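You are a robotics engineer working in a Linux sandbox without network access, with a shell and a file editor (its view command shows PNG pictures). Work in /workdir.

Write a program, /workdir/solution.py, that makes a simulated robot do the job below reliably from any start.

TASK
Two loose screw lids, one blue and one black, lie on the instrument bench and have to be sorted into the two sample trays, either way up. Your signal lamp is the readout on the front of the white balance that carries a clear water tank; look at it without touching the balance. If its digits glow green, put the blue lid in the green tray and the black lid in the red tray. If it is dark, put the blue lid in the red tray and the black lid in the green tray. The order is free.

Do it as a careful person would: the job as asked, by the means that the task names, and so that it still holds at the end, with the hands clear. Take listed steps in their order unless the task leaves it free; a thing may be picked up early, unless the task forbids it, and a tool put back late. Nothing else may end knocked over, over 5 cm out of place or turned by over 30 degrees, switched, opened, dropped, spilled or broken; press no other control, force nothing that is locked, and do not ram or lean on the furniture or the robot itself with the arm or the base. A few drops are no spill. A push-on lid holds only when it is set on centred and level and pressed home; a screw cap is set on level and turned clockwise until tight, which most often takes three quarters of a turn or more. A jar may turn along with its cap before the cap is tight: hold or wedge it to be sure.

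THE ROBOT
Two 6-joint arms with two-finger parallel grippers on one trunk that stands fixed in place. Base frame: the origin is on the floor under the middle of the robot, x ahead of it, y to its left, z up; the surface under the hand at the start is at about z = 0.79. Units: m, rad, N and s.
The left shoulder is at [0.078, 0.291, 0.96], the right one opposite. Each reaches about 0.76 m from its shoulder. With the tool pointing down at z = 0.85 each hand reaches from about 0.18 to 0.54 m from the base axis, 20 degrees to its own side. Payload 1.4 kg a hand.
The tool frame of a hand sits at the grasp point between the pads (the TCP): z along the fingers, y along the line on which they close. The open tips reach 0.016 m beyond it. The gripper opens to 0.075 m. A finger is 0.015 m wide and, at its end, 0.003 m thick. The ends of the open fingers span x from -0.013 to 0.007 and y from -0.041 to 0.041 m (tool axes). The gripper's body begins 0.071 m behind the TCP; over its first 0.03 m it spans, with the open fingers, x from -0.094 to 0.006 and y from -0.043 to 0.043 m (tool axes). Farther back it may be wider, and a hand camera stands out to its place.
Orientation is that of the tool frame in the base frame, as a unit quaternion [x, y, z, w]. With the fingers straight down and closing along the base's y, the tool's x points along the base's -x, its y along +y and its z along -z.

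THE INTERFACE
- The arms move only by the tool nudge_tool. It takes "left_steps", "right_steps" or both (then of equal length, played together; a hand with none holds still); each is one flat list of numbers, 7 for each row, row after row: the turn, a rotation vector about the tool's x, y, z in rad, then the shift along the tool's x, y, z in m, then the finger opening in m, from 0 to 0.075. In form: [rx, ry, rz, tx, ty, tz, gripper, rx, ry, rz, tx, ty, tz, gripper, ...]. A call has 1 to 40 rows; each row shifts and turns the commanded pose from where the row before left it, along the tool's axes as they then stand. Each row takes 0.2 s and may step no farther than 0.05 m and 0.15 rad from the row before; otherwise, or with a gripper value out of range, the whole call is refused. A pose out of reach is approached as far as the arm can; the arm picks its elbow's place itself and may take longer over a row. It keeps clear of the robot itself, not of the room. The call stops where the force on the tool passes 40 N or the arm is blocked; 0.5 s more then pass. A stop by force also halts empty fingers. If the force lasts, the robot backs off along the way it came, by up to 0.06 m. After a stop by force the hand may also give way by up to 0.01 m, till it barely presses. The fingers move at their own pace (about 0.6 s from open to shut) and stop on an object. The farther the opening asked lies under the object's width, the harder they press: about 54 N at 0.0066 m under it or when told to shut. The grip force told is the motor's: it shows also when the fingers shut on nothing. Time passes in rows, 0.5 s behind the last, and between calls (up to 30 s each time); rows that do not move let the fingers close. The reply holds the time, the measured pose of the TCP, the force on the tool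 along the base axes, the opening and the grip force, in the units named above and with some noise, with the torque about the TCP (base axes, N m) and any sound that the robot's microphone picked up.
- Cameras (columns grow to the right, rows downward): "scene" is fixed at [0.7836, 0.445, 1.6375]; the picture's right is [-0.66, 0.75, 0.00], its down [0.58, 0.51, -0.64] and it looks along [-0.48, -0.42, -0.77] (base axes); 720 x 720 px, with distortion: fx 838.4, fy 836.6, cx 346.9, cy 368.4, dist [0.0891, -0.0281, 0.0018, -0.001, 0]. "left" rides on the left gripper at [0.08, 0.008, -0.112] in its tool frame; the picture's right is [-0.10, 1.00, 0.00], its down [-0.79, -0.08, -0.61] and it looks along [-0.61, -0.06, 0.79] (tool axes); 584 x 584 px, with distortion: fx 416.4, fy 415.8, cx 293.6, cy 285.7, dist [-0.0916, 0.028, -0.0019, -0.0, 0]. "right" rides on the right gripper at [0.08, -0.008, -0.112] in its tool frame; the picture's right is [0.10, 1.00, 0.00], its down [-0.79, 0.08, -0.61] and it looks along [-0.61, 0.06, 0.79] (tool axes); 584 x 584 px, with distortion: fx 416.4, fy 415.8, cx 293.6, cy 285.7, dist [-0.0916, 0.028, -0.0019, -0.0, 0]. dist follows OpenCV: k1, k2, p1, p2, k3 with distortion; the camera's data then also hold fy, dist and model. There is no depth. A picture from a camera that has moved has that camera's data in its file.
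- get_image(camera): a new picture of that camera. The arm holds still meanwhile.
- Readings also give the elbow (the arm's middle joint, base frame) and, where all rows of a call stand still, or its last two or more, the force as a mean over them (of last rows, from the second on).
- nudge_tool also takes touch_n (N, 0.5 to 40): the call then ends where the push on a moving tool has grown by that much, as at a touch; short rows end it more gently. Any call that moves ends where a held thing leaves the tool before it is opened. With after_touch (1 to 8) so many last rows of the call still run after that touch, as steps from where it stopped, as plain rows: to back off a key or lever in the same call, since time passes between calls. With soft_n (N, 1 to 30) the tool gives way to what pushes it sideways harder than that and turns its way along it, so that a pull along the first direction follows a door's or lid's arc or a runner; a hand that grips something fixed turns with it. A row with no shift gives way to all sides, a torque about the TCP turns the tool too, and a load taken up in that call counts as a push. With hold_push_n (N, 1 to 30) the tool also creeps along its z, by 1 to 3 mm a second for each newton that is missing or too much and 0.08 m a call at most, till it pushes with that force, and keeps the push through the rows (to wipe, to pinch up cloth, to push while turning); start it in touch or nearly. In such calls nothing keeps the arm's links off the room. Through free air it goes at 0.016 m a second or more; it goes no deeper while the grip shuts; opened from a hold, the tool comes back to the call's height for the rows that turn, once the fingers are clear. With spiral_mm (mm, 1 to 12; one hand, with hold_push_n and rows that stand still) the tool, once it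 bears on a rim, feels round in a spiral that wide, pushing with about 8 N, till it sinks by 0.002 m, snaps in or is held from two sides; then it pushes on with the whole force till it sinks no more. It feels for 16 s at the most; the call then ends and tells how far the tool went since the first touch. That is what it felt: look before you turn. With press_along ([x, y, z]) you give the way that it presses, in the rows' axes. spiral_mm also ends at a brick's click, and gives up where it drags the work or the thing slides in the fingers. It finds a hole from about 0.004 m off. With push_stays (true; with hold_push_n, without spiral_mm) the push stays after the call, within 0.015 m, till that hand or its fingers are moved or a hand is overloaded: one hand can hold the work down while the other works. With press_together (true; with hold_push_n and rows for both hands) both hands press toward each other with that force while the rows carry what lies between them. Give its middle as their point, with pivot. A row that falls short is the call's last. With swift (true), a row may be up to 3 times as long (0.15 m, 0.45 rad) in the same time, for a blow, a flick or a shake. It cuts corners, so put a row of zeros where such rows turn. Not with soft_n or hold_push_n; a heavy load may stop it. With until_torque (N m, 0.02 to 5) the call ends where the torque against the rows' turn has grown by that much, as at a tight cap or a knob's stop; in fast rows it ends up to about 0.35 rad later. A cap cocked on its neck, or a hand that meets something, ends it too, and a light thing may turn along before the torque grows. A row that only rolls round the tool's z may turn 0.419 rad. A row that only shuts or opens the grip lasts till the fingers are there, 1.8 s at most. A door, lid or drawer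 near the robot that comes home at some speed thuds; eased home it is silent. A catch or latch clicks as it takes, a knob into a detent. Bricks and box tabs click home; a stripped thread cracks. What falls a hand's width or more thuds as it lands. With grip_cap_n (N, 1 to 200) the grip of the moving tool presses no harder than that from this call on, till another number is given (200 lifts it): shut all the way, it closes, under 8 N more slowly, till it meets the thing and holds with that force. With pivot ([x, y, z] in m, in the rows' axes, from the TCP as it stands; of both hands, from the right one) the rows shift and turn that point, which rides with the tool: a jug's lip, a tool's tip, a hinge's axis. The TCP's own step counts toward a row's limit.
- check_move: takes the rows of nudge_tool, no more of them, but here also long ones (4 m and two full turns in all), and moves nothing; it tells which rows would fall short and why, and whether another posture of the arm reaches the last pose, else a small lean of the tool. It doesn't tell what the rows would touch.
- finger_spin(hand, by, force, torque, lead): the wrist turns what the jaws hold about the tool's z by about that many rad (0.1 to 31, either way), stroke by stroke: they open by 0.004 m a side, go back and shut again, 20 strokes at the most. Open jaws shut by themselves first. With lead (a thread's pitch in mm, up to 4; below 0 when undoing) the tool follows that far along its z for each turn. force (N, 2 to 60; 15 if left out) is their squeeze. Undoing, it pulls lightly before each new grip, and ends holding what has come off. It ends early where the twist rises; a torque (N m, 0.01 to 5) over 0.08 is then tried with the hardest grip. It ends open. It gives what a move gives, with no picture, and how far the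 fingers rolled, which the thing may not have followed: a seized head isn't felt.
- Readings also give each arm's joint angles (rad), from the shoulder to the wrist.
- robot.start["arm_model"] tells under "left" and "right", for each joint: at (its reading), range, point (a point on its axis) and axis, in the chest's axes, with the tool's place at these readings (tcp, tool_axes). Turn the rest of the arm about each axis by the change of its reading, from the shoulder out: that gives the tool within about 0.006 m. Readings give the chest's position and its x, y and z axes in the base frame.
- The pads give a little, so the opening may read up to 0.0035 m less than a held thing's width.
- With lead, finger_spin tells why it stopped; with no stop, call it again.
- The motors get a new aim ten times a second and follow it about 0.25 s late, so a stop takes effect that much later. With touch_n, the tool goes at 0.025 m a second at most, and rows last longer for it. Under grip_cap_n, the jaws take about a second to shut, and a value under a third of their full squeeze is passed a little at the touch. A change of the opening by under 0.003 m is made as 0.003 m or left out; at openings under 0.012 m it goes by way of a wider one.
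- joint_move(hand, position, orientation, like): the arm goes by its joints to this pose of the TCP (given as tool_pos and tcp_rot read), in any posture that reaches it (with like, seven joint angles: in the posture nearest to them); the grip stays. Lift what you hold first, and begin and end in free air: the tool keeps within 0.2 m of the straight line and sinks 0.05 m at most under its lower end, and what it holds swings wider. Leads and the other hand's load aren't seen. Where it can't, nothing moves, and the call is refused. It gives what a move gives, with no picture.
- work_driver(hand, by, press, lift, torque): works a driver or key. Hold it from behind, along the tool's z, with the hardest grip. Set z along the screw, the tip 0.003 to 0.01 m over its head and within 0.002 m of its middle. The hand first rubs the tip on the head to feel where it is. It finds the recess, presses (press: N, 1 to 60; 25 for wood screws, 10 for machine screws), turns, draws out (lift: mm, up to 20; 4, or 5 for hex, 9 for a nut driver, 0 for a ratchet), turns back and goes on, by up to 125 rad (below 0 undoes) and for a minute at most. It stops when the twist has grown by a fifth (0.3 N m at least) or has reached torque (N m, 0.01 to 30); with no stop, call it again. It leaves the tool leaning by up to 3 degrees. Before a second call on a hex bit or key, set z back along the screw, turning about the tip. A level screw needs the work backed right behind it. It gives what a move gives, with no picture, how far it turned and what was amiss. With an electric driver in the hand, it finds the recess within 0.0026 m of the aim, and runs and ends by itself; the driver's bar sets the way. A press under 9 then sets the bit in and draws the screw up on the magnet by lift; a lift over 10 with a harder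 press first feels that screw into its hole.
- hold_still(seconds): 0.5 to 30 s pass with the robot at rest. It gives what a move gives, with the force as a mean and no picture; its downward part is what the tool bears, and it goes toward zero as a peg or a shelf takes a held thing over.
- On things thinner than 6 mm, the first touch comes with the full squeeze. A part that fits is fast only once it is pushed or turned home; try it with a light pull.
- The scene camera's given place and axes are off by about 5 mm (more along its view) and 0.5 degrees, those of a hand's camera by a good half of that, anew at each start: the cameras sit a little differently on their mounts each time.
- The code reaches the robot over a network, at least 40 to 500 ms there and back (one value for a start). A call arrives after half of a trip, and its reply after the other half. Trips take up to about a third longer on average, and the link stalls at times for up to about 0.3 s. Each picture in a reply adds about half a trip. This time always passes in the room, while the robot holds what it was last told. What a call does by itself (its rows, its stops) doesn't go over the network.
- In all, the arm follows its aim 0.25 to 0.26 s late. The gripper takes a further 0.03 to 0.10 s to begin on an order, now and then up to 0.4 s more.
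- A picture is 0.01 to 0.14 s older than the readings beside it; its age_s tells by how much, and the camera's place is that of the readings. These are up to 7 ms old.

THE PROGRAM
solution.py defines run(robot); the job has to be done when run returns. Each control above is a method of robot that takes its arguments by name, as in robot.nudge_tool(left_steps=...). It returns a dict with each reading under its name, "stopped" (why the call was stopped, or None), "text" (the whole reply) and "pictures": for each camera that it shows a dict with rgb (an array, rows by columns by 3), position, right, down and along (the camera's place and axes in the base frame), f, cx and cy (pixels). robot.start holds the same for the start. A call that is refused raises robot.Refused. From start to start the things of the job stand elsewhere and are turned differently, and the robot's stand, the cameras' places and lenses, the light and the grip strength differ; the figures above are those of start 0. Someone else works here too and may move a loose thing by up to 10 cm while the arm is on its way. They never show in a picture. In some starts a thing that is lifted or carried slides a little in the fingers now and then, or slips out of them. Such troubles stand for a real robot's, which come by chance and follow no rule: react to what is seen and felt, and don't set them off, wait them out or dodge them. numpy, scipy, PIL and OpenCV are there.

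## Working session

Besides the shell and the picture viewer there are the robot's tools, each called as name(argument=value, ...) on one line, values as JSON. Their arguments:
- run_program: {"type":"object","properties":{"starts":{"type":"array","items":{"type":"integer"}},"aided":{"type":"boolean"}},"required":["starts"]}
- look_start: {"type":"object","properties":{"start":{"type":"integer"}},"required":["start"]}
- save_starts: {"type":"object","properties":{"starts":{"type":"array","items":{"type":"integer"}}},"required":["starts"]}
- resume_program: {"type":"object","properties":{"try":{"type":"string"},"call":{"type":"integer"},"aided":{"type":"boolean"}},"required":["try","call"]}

Start 0 reads:
t: 0.0
left_tool_pos: [0.2928, 0.1598, 0.9811]
left_tcp_rot: [0.001, 1.0, -0.003, 0.0]
left_contact_force: [0.1, 0.5, -0.5]
left_moment: [0.01, 0.03, -0.06]
left_width: 0.0751
left_grip_force: 0.0
left_joint angles: [0.466, 0.141, 0.0, 1.669, 1.328, 1.567, 0.466]
left_elbow: [0.1109, 0.274, 1.221]
right_tool_pos: [0.289, -0.4219, 0.9785]
right_tcp_rot: [0.003, 1.0, -0.005, -0.001]
right_contact_force: [-0.8, 0.2, 0.5]
right_moment: [-0.04, -0.03, 0.0]
right_width: 0.0751
right_grip_force: 0.0
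right_joint angles: [-0.414, 0.101, 0.0, 1.726, 1.312, 1.581, -0.41]
right_elbow: [0.103, -0.3189, 1.223]
chest position: [-0.0, -0.0001, 0.96]
chest axes: [[1.0, -0.0002, 0.0], [0.0002, 1.0, 0.0], [0.0, 0.0, 1.0]]
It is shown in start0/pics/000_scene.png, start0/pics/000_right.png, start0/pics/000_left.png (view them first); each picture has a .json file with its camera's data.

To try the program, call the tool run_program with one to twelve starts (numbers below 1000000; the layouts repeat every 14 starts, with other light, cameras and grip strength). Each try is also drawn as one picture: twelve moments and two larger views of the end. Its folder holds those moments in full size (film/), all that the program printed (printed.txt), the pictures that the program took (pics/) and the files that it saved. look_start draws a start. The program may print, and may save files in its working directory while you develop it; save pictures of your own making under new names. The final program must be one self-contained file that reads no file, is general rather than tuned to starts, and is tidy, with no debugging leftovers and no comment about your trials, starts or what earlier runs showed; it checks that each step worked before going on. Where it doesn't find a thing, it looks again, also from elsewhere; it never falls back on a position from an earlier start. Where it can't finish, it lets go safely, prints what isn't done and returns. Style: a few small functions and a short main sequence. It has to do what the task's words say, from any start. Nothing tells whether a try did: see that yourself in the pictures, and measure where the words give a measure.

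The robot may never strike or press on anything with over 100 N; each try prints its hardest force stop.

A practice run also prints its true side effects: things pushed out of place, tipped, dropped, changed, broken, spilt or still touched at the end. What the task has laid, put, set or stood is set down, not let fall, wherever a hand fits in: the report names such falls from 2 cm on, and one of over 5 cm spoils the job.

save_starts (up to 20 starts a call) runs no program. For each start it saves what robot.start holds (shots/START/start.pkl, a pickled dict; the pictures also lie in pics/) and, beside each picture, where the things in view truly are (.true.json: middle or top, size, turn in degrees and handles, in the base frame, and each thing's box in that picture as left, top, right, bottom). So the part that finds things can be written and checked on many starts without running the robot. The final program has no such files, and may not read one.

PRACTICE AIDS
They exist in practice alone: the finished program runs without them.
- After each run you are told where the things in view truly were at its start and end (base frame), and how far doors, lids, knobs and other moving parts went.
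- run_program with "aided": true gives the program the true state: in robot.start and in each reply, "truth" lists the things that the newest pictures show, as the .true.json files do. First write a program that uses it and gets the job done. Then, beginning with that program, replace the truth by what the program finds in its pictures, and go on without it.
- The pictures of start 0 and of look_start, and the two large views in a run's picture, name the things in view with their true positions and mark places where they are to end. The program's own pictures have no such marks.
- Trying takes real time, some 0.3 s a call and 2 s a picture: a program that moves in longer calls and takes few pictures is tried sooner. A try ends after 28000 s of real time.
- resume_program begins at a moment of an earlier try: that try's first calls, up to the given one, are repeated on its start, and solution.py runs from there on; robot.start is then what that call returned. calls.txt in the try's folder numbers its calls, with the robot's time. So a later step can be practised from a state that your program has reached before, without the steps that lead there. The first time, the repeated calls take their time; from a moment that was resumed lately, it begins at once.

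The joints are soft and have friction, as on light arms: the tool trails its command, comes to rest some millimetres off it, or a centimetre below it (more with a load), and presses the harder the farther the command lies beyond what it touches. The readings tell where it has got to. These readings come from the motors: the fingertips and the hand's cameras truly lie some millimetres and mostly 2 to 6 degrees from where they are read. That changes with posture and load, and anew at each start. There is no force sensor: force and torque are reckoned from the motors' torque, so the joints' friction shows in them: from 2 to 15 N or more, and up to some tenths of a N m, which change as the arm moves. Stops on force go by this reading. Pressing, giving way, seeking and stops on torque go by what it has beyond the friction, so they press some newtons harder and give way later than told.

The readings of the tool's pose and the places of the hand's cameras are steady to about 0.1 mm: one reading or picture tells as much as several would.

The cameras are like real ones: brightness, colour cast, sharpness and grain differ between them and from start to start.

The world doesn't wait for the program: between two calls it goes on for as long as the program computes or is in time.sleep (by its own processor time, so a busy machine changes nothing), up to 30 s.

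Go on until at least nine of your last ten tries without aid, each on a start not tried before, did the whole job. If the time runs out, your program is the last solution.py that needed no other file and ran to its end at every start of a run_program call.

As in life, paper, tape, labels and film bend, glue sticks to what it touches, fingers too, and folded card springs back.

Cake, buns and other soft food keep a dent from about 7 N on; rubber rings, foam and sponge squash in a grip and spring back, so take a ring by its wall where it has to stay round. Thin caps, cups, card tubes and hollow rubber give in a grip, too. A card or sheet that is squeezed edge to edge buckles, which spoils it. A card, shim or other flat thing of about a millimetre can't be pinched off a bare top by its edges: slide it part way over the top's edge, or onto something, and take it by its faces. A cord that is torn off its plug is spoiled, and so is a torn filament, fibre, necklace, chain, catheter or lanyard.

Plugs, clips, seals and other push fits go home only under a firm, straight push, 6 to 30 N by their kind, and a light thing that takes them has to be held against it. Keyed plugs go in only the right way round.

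```bash
cd /workdir; ls -laR . | head -50; cat start0/pics/*.json; nproc; python3 -c "import cv2, scipy, numpy; print(cv2.__version__, scipy.__version__, numpy.__version__)"
```

```text
.:
total 16
drwxr-xr-x  4 agent agent 4096 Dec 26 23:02 .
drwxr-xr-x 22 root  root  4096 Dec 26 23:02 ..
drwxr-xr-x  2 agent agent 4096 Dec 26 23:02 pics
drwxr-xr-x  3 agent agent 4096 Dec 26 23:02 start0

./pics:
total 8
drwxr-xr-x 2 agent agent 4096 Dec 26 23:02 .
drwxr-xr-x 4 agent agent 4096 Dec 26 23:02 ..

./start0:
total 12
drwxr-xr-x 3 agent agent 4096 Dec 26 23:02 .
drwxr-xr-x 4 agent agent 4096 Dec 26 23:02 ..
drwxr-xr-x 2 agent agent 4096 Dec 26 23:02 pics

./start0/pics:
total 1580
drwxr-xr-x 2 agent agent   4096 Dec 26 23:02 .
drwxr-xr-x 3 agent agent   4096 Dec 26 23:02 ..
-rw-r--r-- 1 agent agent    272 Jan  1  1970 000_left.json
-rw-r--r-- 1 agent agent 481544 Jan  1  1970 000_left.png
-rw-r--r-- 1 agent agent    276 Jan  1  1970 000_right.json
-rw-r--r-- 1 agent agent 466654 Jan  1  1970 000_right.png
-rw-r--r-- 1 agent agent    274 Jan  1  1970 000_scene.json
-rw-r--r-- 1 agent agent 645670 Jan  1  1970 000_scene.png
{"position": [0.213, 0.1674, 1.0923], "right": [0.0959, 0.9954, -0.004], "down": [0.7859, -0.0733, 0.614], "along": [0.6108, -0.062, -0.7894], "f": 416.4, "cx": 293.6, "cy": 285.7, "fy": 415.8, "dist": [-0.0916, 0.028, -0.0019, -0.0, 0], "model": "radial", "age_s": 0.034}{"position": [0.2101, -0.4276, 1.0903], "right": [-0.0954, 0.9954, -0.0099], "down": [0.7877, 0.0816, 0.6105], "along": [0.6085, 0.0504, -0.7919], "f": 416.4, "cx": 293.6, "cy": 285.7, "fy": 415.8, "dist": [-0.0916, 0.028, -0.0019, -0.0, 0], "model": "radial", "age_s": 0.046}{"position": [0.7836, 0.445, 1.6375], "right": [-0.6602, 0.7511, 0.0], "down": [0.5781, 0.5081, -0.6384], "along": [-0.4795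, -0.4215, -0.7697], "f": 838.4, "cx": 346.9, "cy": 368.4, "fy": 836.6, "dist": [0.0891, -0.0281, 0.0018, -0.001, 0], "model": "radial", "age_s": 0.03}2
4.12.0 1.16.1 2.3.5
```

View /workdir/start0/pics/000_scene.png

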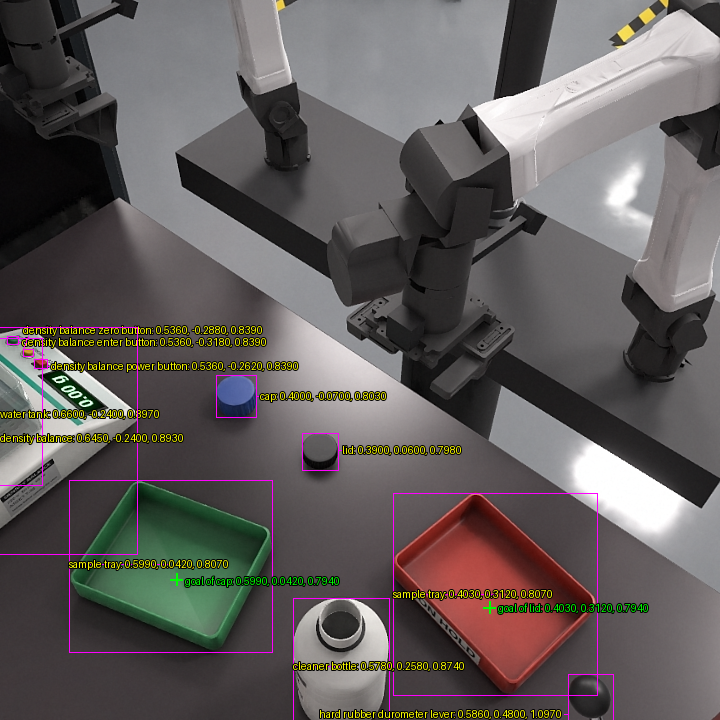

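View /workdir/start0/pics/000_left.png

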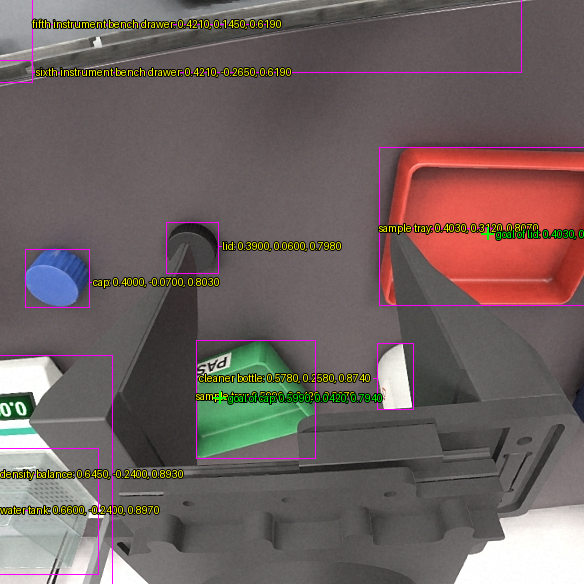

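View /workdir/start0/pics/000_right.png

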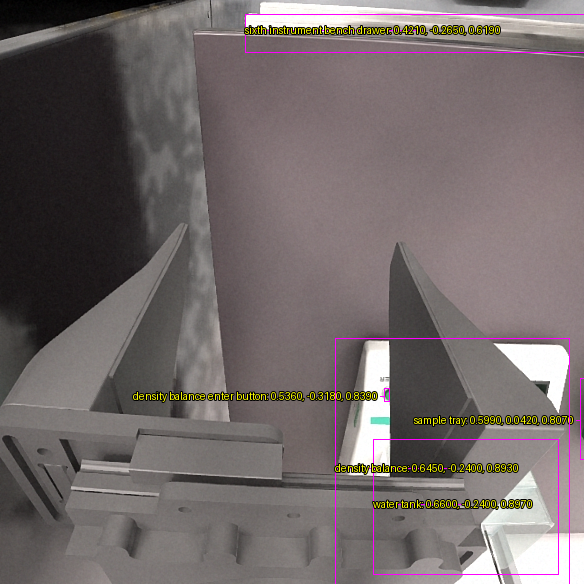

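save_starts(starts=[0,1,2,3,4,5,6,7,8,9,10,11,12,13,14,15,16,17,18,19])

```text
shots/0: start.pkl, pics/000_scene.true.json, pics/000_right.true.json, pics/000_left.true.json
shots/1: start.pkl, pics/000_scene.true.json, pics/000_right.true.json, pics/000_left.true.json
shots/2: start.pkl, pics/000_scene.true.json, pics/000_right.true.json, pics/000_left.true.json
shots/3: start.pkl, pics/000_scene.true.json, pics/000_right.true.json, pics/000_left.true.json
shots/4: start.pkl, pics/000_scene.true.json, pics/000_right.true.json, pics/000_left.true.json
shots/5: start.pkl, pics/000_scene.true.json, pics/000_right.true.json, pics/000_left.true.json
shots/6: start.pkl, pics/000_scene.true.json, pics/000_right.true.json, pics/000_left.true.json
shots/7: start.pkl, pics/000_scene.true.json, pics/000_right.true.json, pics/000_left.true.json
shots/8: start.pkl, pics/000_scene.true.json, pics/000_right.true.json, pics/000_left.true.json
shots/9: start.pkl, pics/000_scene.true.json, pics/000_right.true.json, pics/000_left.true.json
shots/10: start.pkl, pics/000_scene.true.json, pics/000_right.true.json, pics/000_left.true.json
shots/11: start.pkl, pics/000_scene.true.json, pics/000_right.true.json, pics/000_left.true.json
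shots/12: start.pkl, pics/000_scene.true.json, pics/000_right.true.json, pics/000_left.true.json
shots/13: start.pkl, pics/000_scene.true.json, pics/000_right.true.json, pics/000_left.true.json
shots/14: start.pkl, pics/000_scene.true.json, pics/000_right.true.json, pics/000_left.true.json
shots/15: start.pkl, pics/000_scene.true.json, pics/000_right.true.json, pics/000_left.true.json
shots/16: start.pkl, pics/000_scene.true.json, pics/000_right.true.json, pics/000_left.true.json
shots/17: start.pkl, pics/000_scene.true.json, pics/000_right.true.json, pics/000_left.true.json
shots/18: start.pkl, pics/000_scene.true.json, pics/000_right.true.json, pics/000_left.true.json
shots/19: start.pkl, pics/000_scene.true.json, pics/000_right.true.json, pics/000_left.true.json
```

```bash
cd /workdir; ls shots/0 shots/0/pics; cat shots/0/pics/000_scene.true.json; python3 -c "
import pickle
s=pickle.load(open('shots/0/start.pkl','rb'))
for k,v in s.items():
    if k=='pictures':
        for c,p in v.items():
            print(c,{kk:(vv if kk!='rgb' else vv.shape) for kk,vv in p.items()})
    else: print(k,repr(v))
"
```

```text
shots/0:
pics
start.pkl

shots/0/pics:
000_left.json
000_left.png
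000_left.true.json
000_right.json
000_right.png
000_right.true.json
000_scene.json
000_scene.png
000_scene.true.json
{"time_s": 0.0, "things": [{"name": "cap", "centre": [0.4, -0.07, 0.803], "size": [0.047, 0.047, 0.026], "yaw": -90.0, "tilt": 0, "foot_top_z": [0.79, 0.816], "box": [216, 375, 256, 417]}, {"name": "tray pass", "top": [0.599, 0.042, 0.794], "size": [0.164, 0.124], "yaw": -71.0}, {"name": "lid", "centre": [0.39, 0.06, 0.798], "size": [0.042, 0.042, 0.016], "yaw": -90.0, "tilt": 0, "foot_top_z": [0.79, 0.806], "box": [302, 433, 338, 470]}, {"name": "tray hold", "top": [0.403, 0.312, 0.794], "size": [0.164, 0.124], "yaw": 82.0}, {"name": "sample tray", "centre": [0.403, 0.312, 0.807], "size": [0.17, 0.13, 0.035], "yaw": 82.0, "tilt": 0, "foot_top_z": [0.79, 0.825], "box": [393, 493, 597, 695]}, {"name": "density balance enter button", "centre": [0.536, -0.318, 0.839], "handles": [[0.534, -0.318, 0.843]], "moves": "slides", "axis": [0.44, 0.0, -0.9], "now": -0.0, "shut_open": [0.0, 0.003], "box": [7, 336, 18, 344]}, {"name": "density balance zero button", "centre": [0.536, -0.288, 0.839], "handles": [[0.534, -0.288, 0.843]], "moves": "slides", "axis": [0.44, 0.0, -0.9], "now": -0.0, "shut_open": [0.0, 0.003], "box": [23, 349, 33, 356]}, {"name": "cleaner bottle", "centre": [0.578, 0.258, 0.874], "size": [0.084, 0.084, 0.168], "yaw": 26.0, "tilt": 0, "foot_top_z": [0.79, 0.958], "box": [293, 598, 389, 732]}, {"name": "density balance power button", "centre": [0.536, -0.262, 0.839], "handles": [[0.534, -0.262, 0.843]], "moves": "slides", "axis": [0.44, 0.0, -0.9], "now": -0.0, "shut_open": [0.0, 0.003], "box": [34, 359, 47, 368]}, {"name": "sample tray", "centre": [0.599, 0.042, 0.807], "size": [0.17, 0.13, 0.035], "yaw": -71.0, "tilt": 0, "foot_top_z": [0.79, 0.825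], "box": [69, 480, 272, 652]}, {"name": "fifth instrument bench drawer", "centre": [0.421, 0.145, 0.619], "handles": [[0.239, 0.145, 0.708]], "moves": "slides", "axis": [-1.0, 0.0, 0.0], "now": 0.0, "shut_open": [0.0, 0.36]}, {"name": "sixth instrument bench drawer", "centre": [0.421, -0.265, 0.619], "handles": [[0.239, -0.265, 0.708]], "moves": "slides", "axis": [-1.0, 0.0, 0.0], "now": 0.0, "shut_open": [0.0, 0.36]}, {"name": "water tank", "centre": [0.66, -0.24, 0.897], "size": [0.15, 0.13, 0.085], "yaw": -90.0, "tilt": 0, "foot_top_z": [0.855, 0.94], "box": [-32, 338, 42, 485]}, {"name": "density balance", "centre": [0.645, -0.24, 0.893], "size": [0.21, 0.29, 0.206], "yaw": -90.0, "tilt": 0, "foot_top_z": [0.79, 0.996], "box": [-33, 327, 137, 554]}, {"name": "hard rubber durometer lever", "centre": [0.586, 0.48, 1.097], "handles": [[0.57, 0.444, 1.13]], "moves": "turns", "axis": [0.0, -1.0, 0.0], "pivot": [0.6, 0.514, 1.07], "now": 0.5, "shut_open": [0.0, 70.0], "box": [568, 674, 613, 749]}]}stopped None
text 't: 0.0\nleft_tool_pos: [0.2928, 0.1598, 0.9811]\nleft_tcp_rot: [0.001, 1.0, -0.003, 0.0]\nleft_contact_force: [0.1, 0.5, -0.5]\nleft_moment: [0.01, 0.03, -0.06]\nleft_width: 0.0751\nleft_grip_force: 0.0\nleft_joint angles: [0.466, 0.141, 0.0, 1.669, 1.328, 1.567, 0.466]\nleft_elbow: [0.1109, 0.274, 1.221]\nright_tool_pos: [0.289, -0.4219, 0.9785]\nright_tcp_rot: [0.003, 1.0, -0.005, -0.001]\nright_contact_force: [-0.8, 0.2, 0.5]\nright_moment: [-0.04, -0.03, 0.0]\nright_width: 0.0751\nright_grip_force: 0.0\nright_joint angles: [-0.414, 0.101, 0.0, 1.726, 1.312, 1.581, -0.41]\nright_elbow: [0.103, -0.3189, 1.223]\nchest position: [-0.0, -0.0001, 0.96]\nchest axes: [[1.0, -0.0002, 0.0], [0.0002, 1.0, 0.0], [0.0, 0.0, 1.0]]'
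t 0.0
left_tool_pos [0.2928, 0.1598, 0.9811]
left_tcp_rot [0.001, 1.0, -0.003, 0.0]
left_contact_force [0.1, 0.5, -0.5]
left_moment [0.01, 0.03, -0.06]
left_width 0.0751
left_grip_force 0.0
left_joint angles [0.466, 0.141, 0.0, 1.669, 1.328, 1.567, 0.466]
left_elbow [0.1109, 0.274, 1.221]
right_tool_pos [0.289, -0.4219, 0.9785]
right_tcp_rot [0.003, 1.0, -0.005, -0.001]
right_contact_force [-0.8, 0.2, 0.5]
right_moment [-0.04, -0.03, 0.0]
right_width 0.0751
right_grip_force 0.0
right_joint angles [-0.414, 0.101, 0.0, 1.726, 1.312, 1.581, -0.41]
right_elbow [0.103, -0.3189, 1.223]
chest position [-0.0, -0.0001, 0.96]
chest axes [[1.0, -0.0002, 0.0], [0.0002, 1.0, 0.0], [0.0, 0.0, 1.0]]
scene {'position': array([0.7836, 0.445 , 1.6375]), 'right': array([-0.6602,  0.7511,  0.    ]), 'down': array([ 0.5781,  0.5081, -0.6384]), 'along': array([-0.4795, -0.4215, -0.7697]), 'f': 838.4, 'cx': 346.9, 'cy': 368.4, 'fy': 836.6, 'dist': array([ 0.0891, -0.0281,  0.0018, -0.001 ,  0.    ]), 'model': 'radial', 'age_s': 0.03, 'rgb': (720, 720, 3)}
right {'position': array([ 0.2101, -0.4276,  1.0903]), 'right': array([-0.0954,  0.9954, -0.0099]), 'down': array([0.7877, 0.0816, 0.6105]), 'along': array([ 0.6085,  0.0504, -0.7919]), 'f': 416.4, 'cx': 293.6, 'cy': 285.7, 'fy': 415.8, 'dist': array([-0.0916,  0.028 , -0.0019, -0.    ,  0.    ]), 'model': 'radial', 'age_s': 0.046, 'rgb': (584, 584, 3)}
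left {'position': array([0.213 , 0.1674, 1.0923]), 'right': array([ 0.0959,  0.9954, -0.004 ]), 'down': array([ 0.7859, -0.0733,  0.614 ]), 'along': array([ 0.6108, -0.062 , -0.7894]), 'f': 416.4, 'cx': 293.6, 'cy': 285.7, 'fy': 415.8, 'dist': array([-0.0916,  0.028 , -0.0019, -0.    ,  0.    ]), 'model': 'radial', 'age_s': 0.034, 'rgb': (584, 584, 3)}
arm_model {'left': {'at': [0.46635, 0.14207, 0.0, 1.66853, 1.32837, 1.56643, 0.46548], 'range': [[-2.58309, 3.01942], [-1.53589, 2.05949], [0.0, 0.0], [0.03491, 3.05433], [-1.53589, 1.53589], [0.03491, 3.10669], [-2.05949, 2.05949]], 'point': [[0.06, 0.3, -0.0409], [0.0779, 0.291, 0.0], [0.0779, 0.291, 0.0], [0.1112, 0.2742, 0.2613], [0.3365, 0.1608, 0.2614], [0.372, 0.143, 0.1876], [0.3367, 0.1605, 0.1521]], 'axis': [[0.0, 0.0, -1.0], [0.4496, 0.8932, 0.0], [0.0, 0.0, 0.0], [0.4496, 0.8932, 0.0], [0.4496, 0.8932, 0.0], [0.8932, -0.4496, 0.0027], [-0.0005, 0.0051, 1.0]], 'slides': [False, False, False, False, False, False, False], 'tcp': [0.2928, 0.1599, 0.0211], 'tool_axes': [[-1.0, 0.0008, -0.0005], [0.0008, 1.0, -0.0051], [0.0005, -0.0051, -1.0]]}, 'right': {'at': [-0.41452, 0.10088, 0.0, 1.72631, 1.31196, 1.58144, -0.40998], 'range': [[-2.58309, 3.01942], [-1.53589, 2.05949], [0.0, 0.0], [0.03491, 3.05433], [-1.53589, 1.53589], [0.03491, 3.10669], [-2.05949, 2.05949]], 'point': [[0.06, -0.3, -0.0409], [0.0783, -0.308, 0.0], [0.0783, -0.308, 0.0], [0.1026, -0.3187, 0.2627], [0.3335, -0.4203, 0.2586], [0.3698, -0.4363, 0.1847], [0.3336, -0.4208, 0.1493]], 'axis': [[0.0, 0.0, 1.0], [0.4027, 0.9153, 0.0], [0.0, 0.0, 0.0], [0.4027, 0.9153, 0.0], [0.4027, 0.9153, 0.0], [-0.9153, 0.4027, -0.0024], [-0.0021, -0.0107, -0.9999]], 'slides': [False, False, False, False, False, False, False], 'tcp': [0.2893, -0.422, 0.0184], 'tool_axes':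 [[-1.0, 0.0045, 0.002], [0.0044, 0.9999, -0.0107], [-0.0021, -0.0107, -0.9999]]}}
```

```bash
cd /workdir; mkdir -p dev; cat > dev/mont.py <<'E'
import pickle,cv2,numpy as np,sys
def load(i): return pickle.load(open(f'/workdir/shots/{i}/start.pkl','rb'))
if __name__=='__main__':
    cam=sys.argv[1]; out=sys.argv[2]; ids=[int(a) for a in sys.argv[3:]]
    ims=[]
    for i in ids:
        im=load(i)['pictures'][cam]['rgb'][:,:,::-1].copy()
        im=cv2.resize(im,(600,600),interpolation=cv2.INTER_AREA)
        cv2.putText(im,str(i),(10,30),0,1,(0,255,255),2)
        ims.append(im)
    while len(ims)%3: ims.append(np.zeros_like(ims[0]))
    cv2.imwrite(out,np.vstack([np.hstack(ims[k:k+3]) for k in range(0,len(ims),3)]))
E
python3 dev/mont.py scene dev/m1.png 0 1 2 3 4 5; python3 dev/mont.py scene dev/m2.png 6 7 8 9 10 11;  python3 dev/mont.py scene dev/m3.png 12 13 14 15 16 17
```

```text
(no output)
```

View /workdir/dev/m1.png

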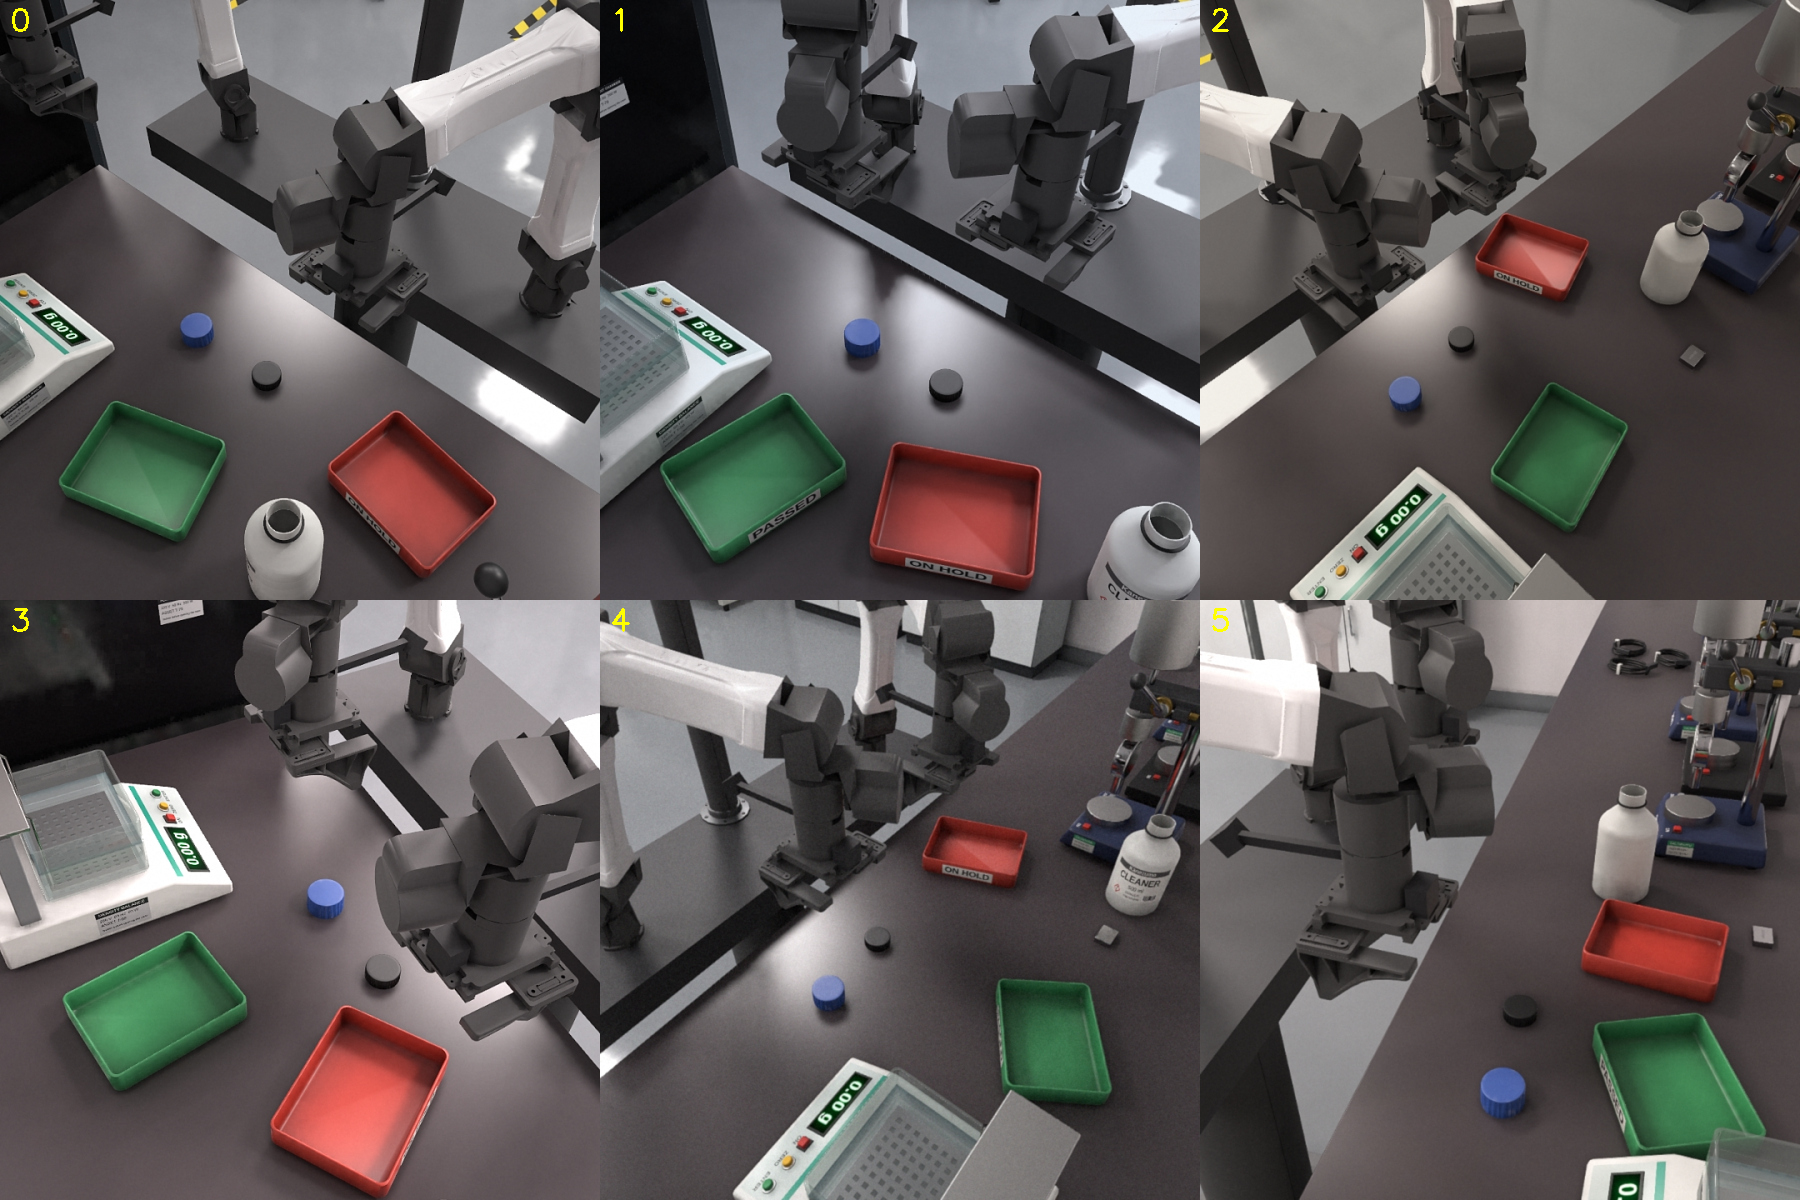

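View /workdir/dev/m2.png

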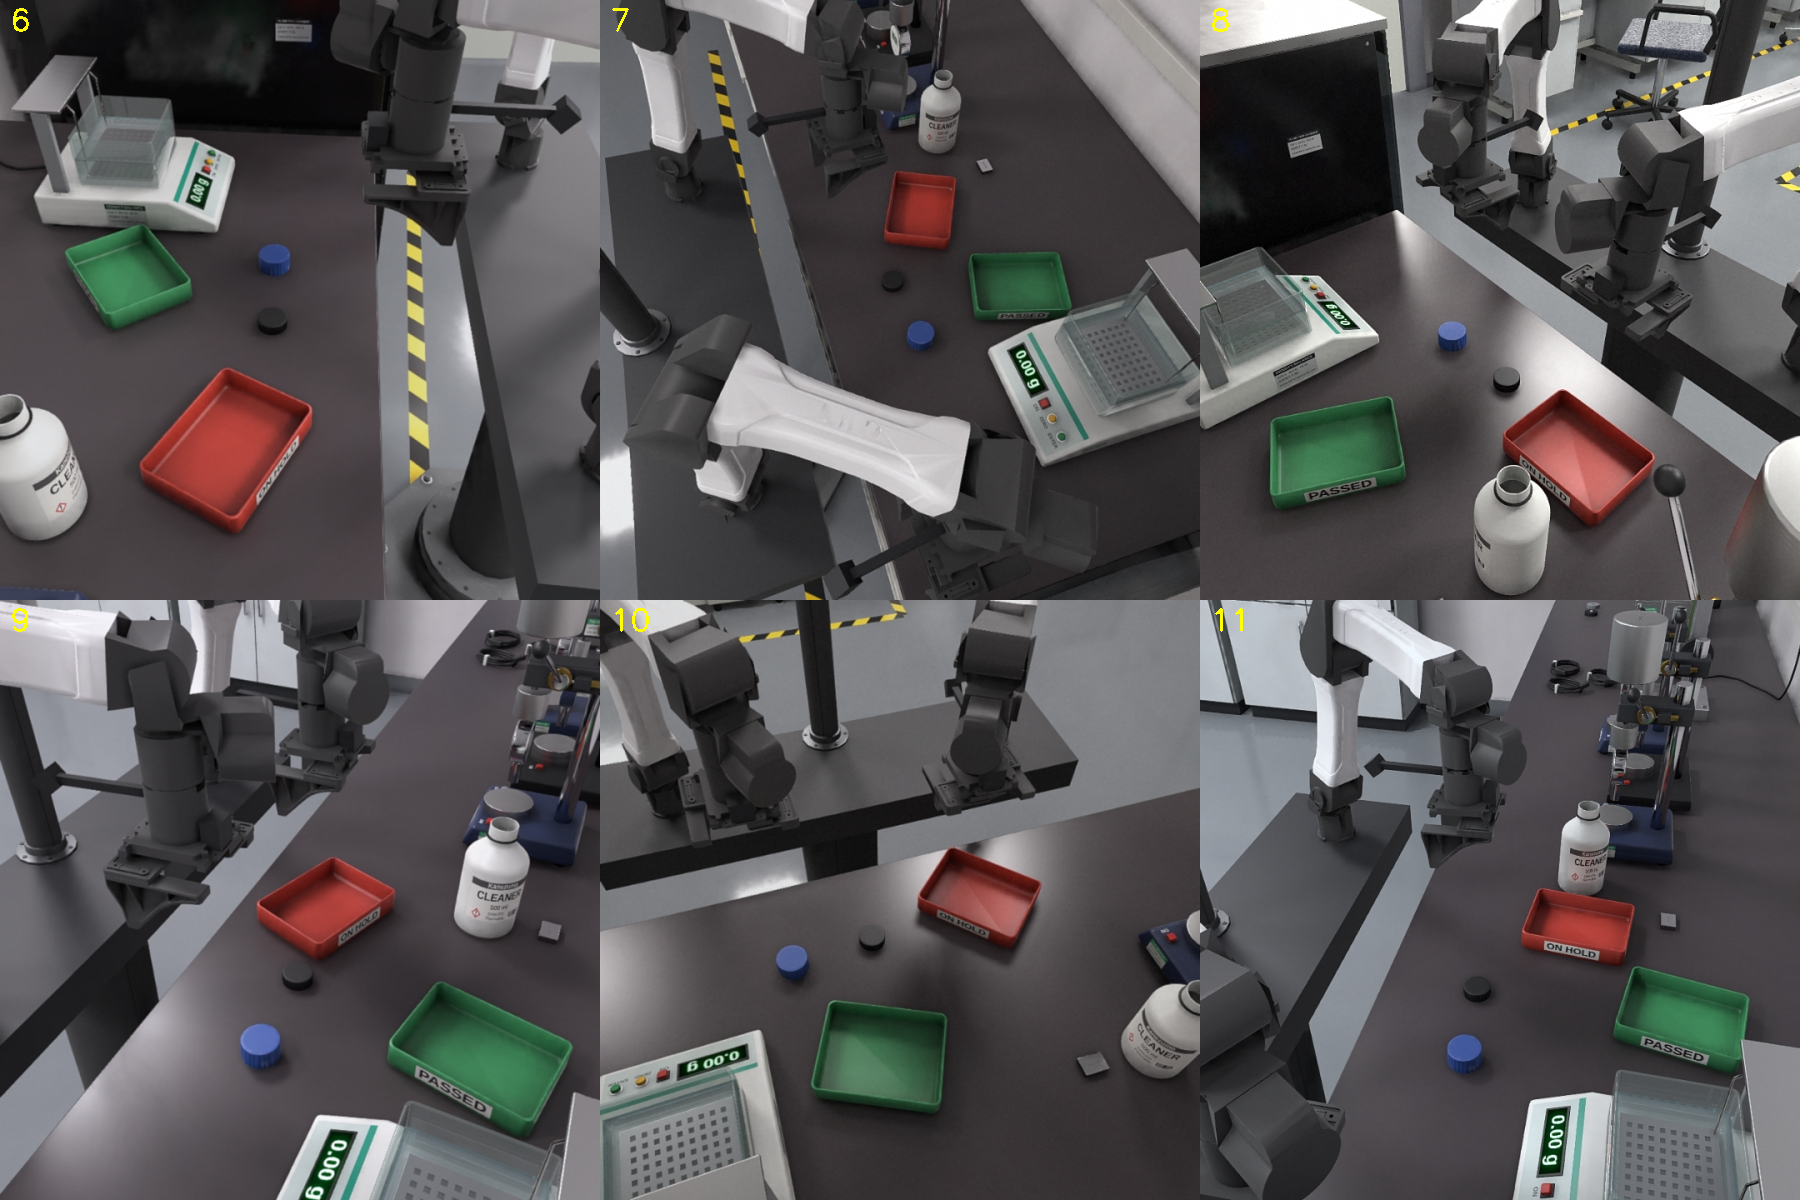

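View /workdir/dev/m3.png

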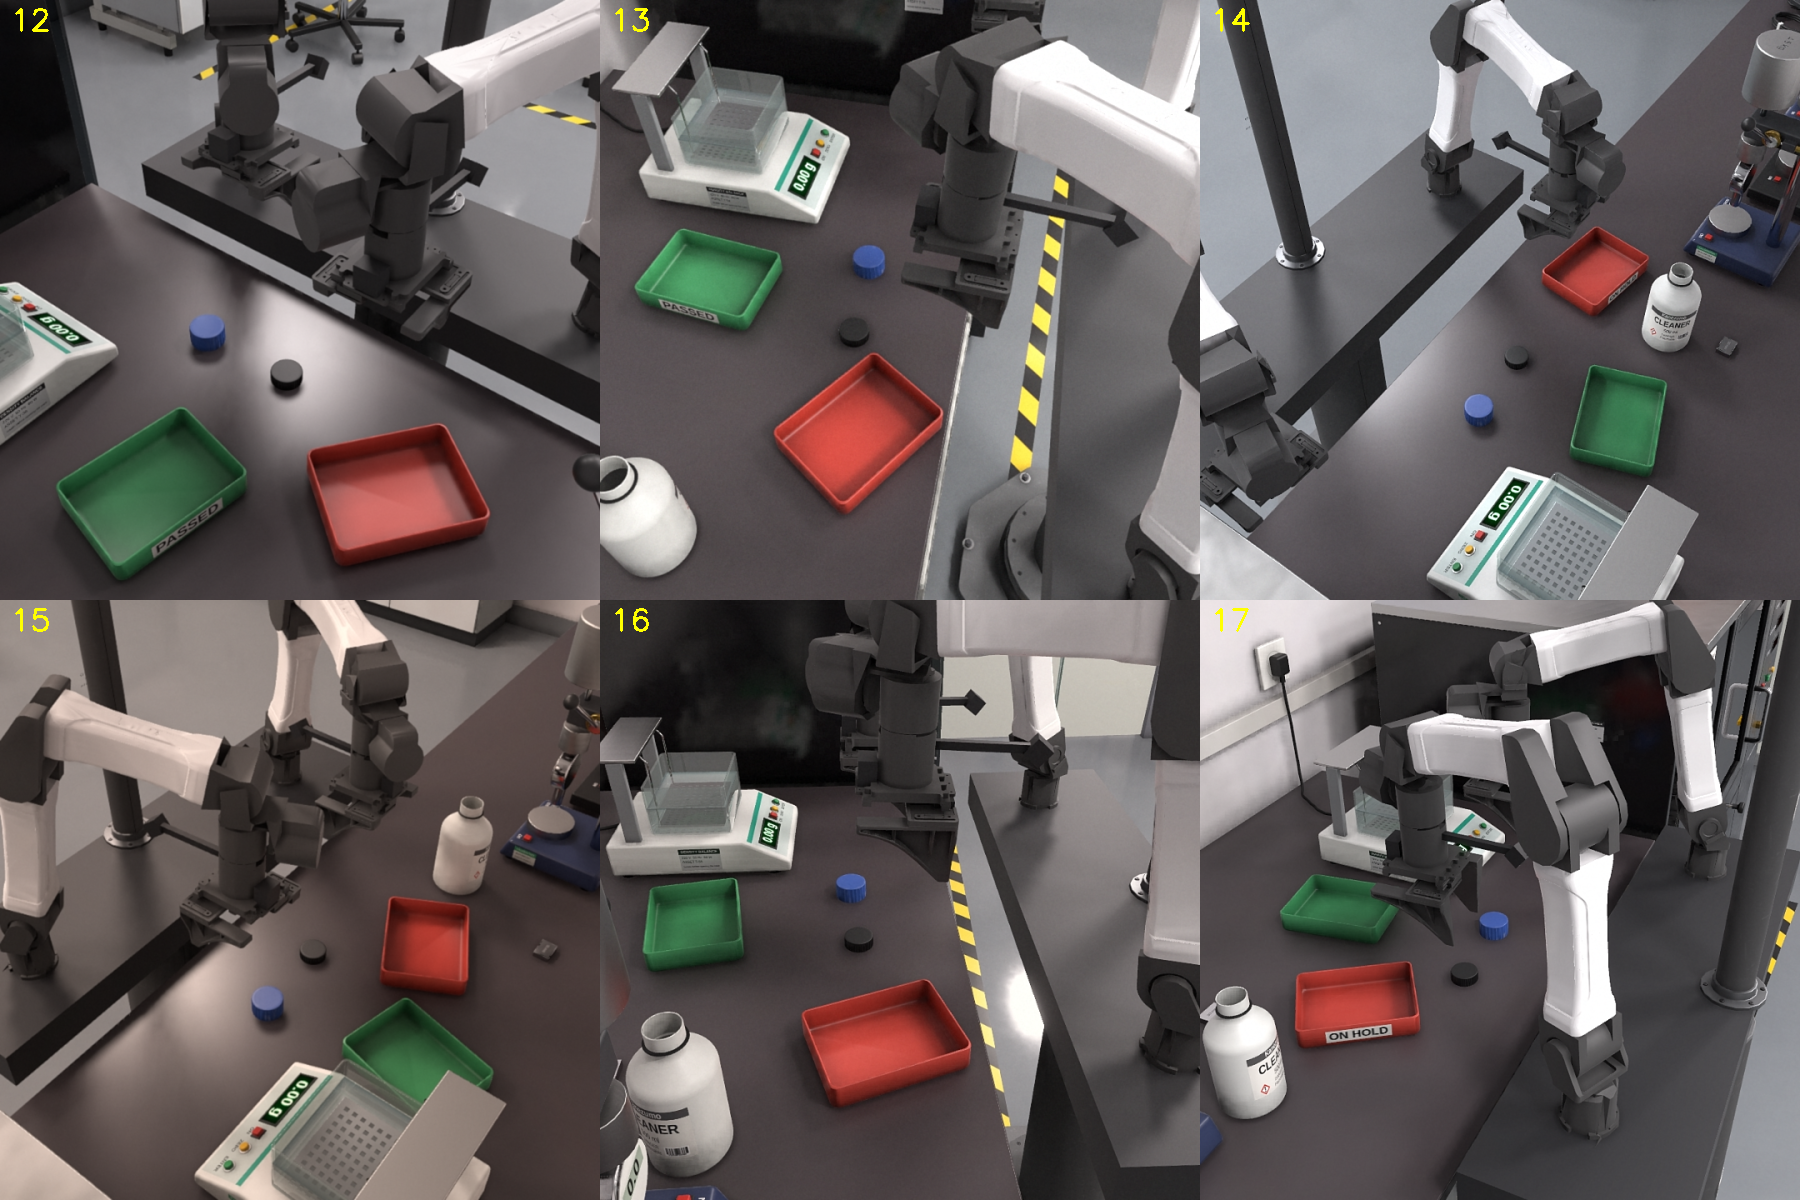

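```bash
cd /workdir; cat > dev/tab.py <<'E'
import json,pickle,sys,numpy as np
for i in [int(a) for a in sys.argv[1:]]:
    T={}
    for c in ['scene','left','right']:
        for t in json.load(open(f'shots/{i}/pics/000_{c}.true.json'))['things']:
            T.setdefault(t['name'],t)
    s=pickle.load(open(f'shots/{i}/start.pkl','rb'))
    def f(n):
        if n not in T: return '-'
        t=T[n]; return f"{t.get('centre',t.get('top'))} y{t.get('yaw')}"
    print(i,'cap',f('cap'),'lid',f('lid'),'G',f('tray pass'),'R',f('tray hold'),'\n    bal',f('density balance'),'bot',f('cleaner bottle'),'L',s['left_tool_pos'],'R',s['right_tool_pos'], 'cam',s['pictures']['scene']['position'], 'chest', s['chest position'])
names=set()
for i in [int(a) for a in sys.argv[1:]]:
    for c in ['scene','left','right']:
        for t in json.load(open(f'shots/{i}/pics/000_{c}.true.json'))['things']:
            names.add((t['name'],str(t.get('size'))))
for n in sorted(names): print(n)
E
python3 dev/tab.py $(seq 0 19)
```

```text
0 cap [0.4, -0.07, 0.803] y-90.0 lid [0.39, 0.06, 0.798] y-90.0 G [0.599, 0.042, 0.794] y-71.0 R [0.403, 0.312, 0.794] y82.0 
    bal [0.645, -0.24, 0.893] y-90.0 bot [0.578, 0.258, 0.874] y26.0 L [0.2928, 0.1598, 0.9811] R [0.289, -0.4219, 0.9785] cam [0.7836 0.445  1.6375] chest [-0.0, -0.0001, 0.96]
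1 cap [0.35, -0.12, 0.803] y-90.0 lid [0.34, 0.01, 0.798] y-90.0 G [0.581, -0.082, 0.794] y166.0 R [0.477, 0.125, 0.794] y117.0 
    bal [0.595, -0.29, 0.893] y-90.0 bot [0.435, 0.31, 0.874] y108.0 L [0.2623, 0.0791, 1.0082] R [0.2986, -0.1478, 1.0243] cam [0.8425 0.3269 1.5877] chest [-0.0002, -0.0, 0.96]
2 cap [0.4, -0.12, 0.803] y-90.0 lid [0.39, 0.01, 0.798] y-90.0 G [0.63, -0.035, 0.794] y100.0 R [0.363, 0.219, 0.794] y18.0 
    bal [0.645, -0.29, 0.893] y-90.0 bot [0.568, 0.335, 0.874] y146.0 L [0.3044, 0.1336, 0.9817] R [0.3113, -0.1172, 0.9813] cam [ 0.7685 -0.3414  1.5922] chest [-0.0001, -0.0, 0.9603]
3 cap [0.35, -0.07, 0.803] y-90.0 lid [0.34, 0.06, 0.798] y-90.0 G [0.602, -0.004, 0.794] y9.0 R [0.446, 0.196, 0.794] y-145.0 
    bal [0.595, -0.24, 0.893] y-90.0 bot [0.48, 0.389, 0.874] y-73.0 L [0.3234, 0.2249, 0.9812] R [0.3107, -0.1189, 0.9818] cam [0.6941 0.5339 1.5846] chest [0.0002, 0.0001, 0.96]
4 cap [0.35, -0.17, 0.803] y-90.0 lid [0.34, -0.04, 0.798] y-90.0 G [0.643, -0.047, 0.794] y-57.0 R [0.356, 0.234, 0.794] y19.0 
    bal [0.595, -0.34, 0.893] y-90.0 bot [0.628, 0.3, 0.874] y9.0 L [0.3027, 0.1374, 0.9815] R [0.3005, -0.1424, 0.9815] cam [ 0.7329 -0.523   1.513 ] chest [0.0, -0.0, 0.9598]
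5 cap [0.45, -0.12, 0.803] y-90.0 lid [0.44, 0.01, 0.798] y-90.0 G [0.623, -0.067, 0.794] y-67.0 R [0.59, 0.162, 0.794] y173.0 
    bal - bot [0.528, 0.312, 0.874] y-172.0 L [0.2474, 0.1123, 1.0215] R [0.3003, -0.1444, 0.9814] cam [ 0.5626 -0.621   1.4287] chest [0.0002, 0.0, 0.96]
6 cap [0.45, -0.07, 0.803] y-90.0 lid [0.44, 0.06, 0.798] y-90.0 G [0.663, -0.012, 0.794] y128.0 R [0.467, 0.277, 0.794] y-116.0 
    bal - bot - L [0.2456, 0.1179, 1.0326] R [0.2802, -0.4353, 0.9805] cam [0.3634 0.7161 1.4502] chest [0.0002, -0.0, 0.96]
7 cap [0.4, -0.12, 0.803] y-90.0 lid [0.39, 0.01, 0.798] y-90.0 G [0.608, -0.078, 0.794] y-16.0 R [0.5, 0.156, 0.794] y-116.0 
    bal - bot [0.61, 0.352, 0.874] y-8.0 L [0.3058, 0.1347, 0.9817] R [0.2602, -0.4676, 0.9793] cam [ 0.1989 -0.5347  1.6459] chest [-0.0, -0.0, 0.9599]
8 cap [0.4, -0.12, 0.803] y-90.0 lid [0.39, 0.01, 0.798] y-90.0 G [0.663, -0.03, 0.794] y156.0 R [0.41, 0.182, 0.794] y94.0 
    bal [0.645, -0.29, 0.893] y-90.0 bot [0.577, 0.236, 0.874] y46.0 L [0.2928, 0.1592, 0.9813] R [0.3024, -0.1387, 1.0056] cam [0.8536 0.5286 1.533 ] chest [-0.0, 0.0003, 0.96]
9 cap [0.4, -0.17, 0.803] y-90.0 lid [0.39, -0.04, 0.798] y-90.0 G [0.636, -0.078, 0.794] y-12.0 R [0.373, 0.102, 0.794] y69.0 
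    bal [0.645, -0.34, 0.893] y-90.0 bot [0.589, 0.183, 0.874] y29.0 L [0.3143, 0.1163, 0.9817] R [0.2833, -0.1764, 1.0049] cam [ 0.6586 -0.6262  1.4385] chest [0.0, 0.0001, 0.9601]
10 cap [0.4, -0.17, 0.803] y-90.0 lid [0.39, -0.04, 0.798] y-90.0 G [0.585, -0.085, 0.794] y-115.0 R [0.37, 0.152, 0.794] y43.0 
    bal [0.645, -0.34, 0.893] y-90.0 bot [0.684, 0.281, 0.874] y22.0 L [0.3061, 0.1345, 0.9813] R [0.2817, -0.1802, 1.0223] cam [ 0.8953 -0.1808  1.5936] chest [0.0, -0.0, 0.96]
11 cap [0.4, -0.12, 0.803] y-90.0 lid [0.39, 0.01, 0.798] y-90.0 G [0.694, 0.005, 0.794] y-10.0 R [0.53, 0.182, 0.794] y-5.0 
    bal [0.645, -0.29, 0.893] y-90.0 bot [0.521, 0.327, 0.874] y27.0 L [0.3093, 0.1242, 0.9819] R [0.2674, -0.4531, 0.9784] cam [ 0.5485 -0.7106  1.5427] chest [0.0001, 0.0, 0.9599]
12 cap [0.35, -0.12, 0.803] y-90.0 lid [0.34, 0.01, 0.798] y-90.0 G [0.57, 0.003, 0.794] y169.0 R [0.409, 0.216, 0.794] y-38.0 
    bal - bot [0.605, 0.334, 0.874] y-114.0 L [0.2999, 0.1444, 0.9817] R [0.262, -0.0783, 1.0123] cam [0.8548 0.4139 1.531 ] chest [-0.0001, -0.0001, 0.9599]
13 cap [0.45, -0.12, 0.803] y-90.0 lid [0.44, 0.01, 0.798] y-90.0 G [0.667, -0.035, 0.794] y174.0 R [0.394, 0.159, 0.794] y56.0 
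    bal - bot [0.583, 0.328, 0.874] y-9.0 L [0.2591, 0.0851, 1.0176] R [0.2627, -0.4608, 0.9802] cam [0.2717 0.5332 1.5291] chest [0.0, -0.0, 0.9602]
14 cap [0.4, -0.07, 0.803] y-90.0 lid [0.39, 0.06, 0.798] y-90.0 G [0.599, 0.042, 0.794] y-71.0 R [0.403, 0.312, 0.794] y82.0 
    bal - bot [0.578, 0.258, 0.874] y26.0 L [0.3349, 0.2111, 0.9813] R [0.2904, -0.4227, 1.0003] cam [ 0.8304 -0.6779  1.9216] chest [0.0001, 0.0, 0.96]
15 cap [0.35, -0.12, 0.803] y-90.0 lid [0.34, 0.01, 0.798] y-90.0 G [0.581, -0.082, 0.794] y166.0 R [0.477, 0.125, 0.794] y117.0 
    bal [0.595, -0.29, 0.893] y-90.0 bot [0.435, 0.31, 0.874] y108.0 L [0.3079, 0.1287, 0.9815] R [0.2947, -0.1571, 0.9814] cam [ 0.835  -0.7238  1.7487] chest [-0.0, 0.0, 0.96]
16 cap [0.4, -0.12, 0.803] y-90.0 lid [0.39, 0.01, 0.798] y-90.0 G [0.63, -0.035, 0.794] y100.0 R [0.363, 0.219, 0.794] y18.0 
    bal [0.645, -0.29, 0.893] y-90.0 bot [0.568, 0.335, 0.874] y146.0 L [0.2972, 0.1526, 1.0233] R [0.3141, -0.1105, 0.9815] cam [0.3833 0.794  1.4037] chest [0.0001, 0.0, 0.9601]
17 cap [0.35, -0.07, 0.803] y-90.0 lid [0.34, 0.06, 0.798] y-90.0 G [0.602, -0.004, 0.794] y9.0 R [0.446, 0.196, 0.794] y-145.0 
    bal [0.595, -0.24, 0.893] y-90.0 bot [0.48, 0.389, 0.874] y-73.0 L [0.2913, 0.1612, 0.9814] R [0.3068, -0.1283, 0.9818] cam [-0.1127  0.9355  1.5877] chest [0.0, 0.0001, 0.9601]
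18 cap [0.35, -0.17, 0.803] y-90.0 lid [0.34, -0.04, 0.798] y-90.0 G [0.643, -0.047, 0.794] y-57.0 R [0.356, 0.234, 0.794] y19.0 
    bal [0.595, -0.34, 0.893] y-90.0 bot [0.628, 0.3, 0.874] y9.0 L [0.2964, 0.1515, 1.0262] R [0.3147, -0.1123, 0.9818] cam [0.7479 0.5094 1.6226] chest [0.0001, -0.0, 0.9598]
19 cap [0.45, -0.12, 0.803] y-90.0 lid [0.44, 0.01, 0.798] y-90.0 G [0.623, -0.067, 0.794] y-67.0 R [0.59, 0.162, 0.794] y173.0 
    bal - bot [0.528, 0.312, 0.874] y-172.0 L [0.3176, 0.1008, 0.9823] R [0.2908, -0.1619, 1.0314] cam [0.6235 0.6008 1.5143] chest [0.0, -0.0002, 0.9602]
('cap', '[0.047, 0.047, 0.026]')
('cleaner bottle', '[0.084, 0.084, 0.168]')
('density balance', '[0.21, 0.29, 0.206]')
('density balance enter button', 'None')
('density balance power button', 'None')
('density balance zero button', 'None')
('fifth instrument bench drawer', 'None')
('gauge block', '[0.035, 0.025, 0.01]')
('hard rubber durometer', '[0.156, 0.18, 0.33]')
('hard rubber durometer head', 'None')
('hard rubber durometer lever', 'None')
('hard rubber durometer power button', 'None')
('lid', '[0.042, 0.042, 0.016]')
('sample tray', '[0.17, 0.13, 0.035]')
('sixth instrument bench drawer', 'None')
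('tray hold', '[0.164, 0.124]')
('tray pass', '[0.164, 0.124]')
('water tank', '[0.15, 0.13, 0.085]')
```

```bash
cd /workdir; python3 dev/mont.py left dev/m1.png 1 2 3 4 5 6; python3 dev/mont.py right dev/m2.png 1 2 3 4 5 6
```

```text
(no output)
```

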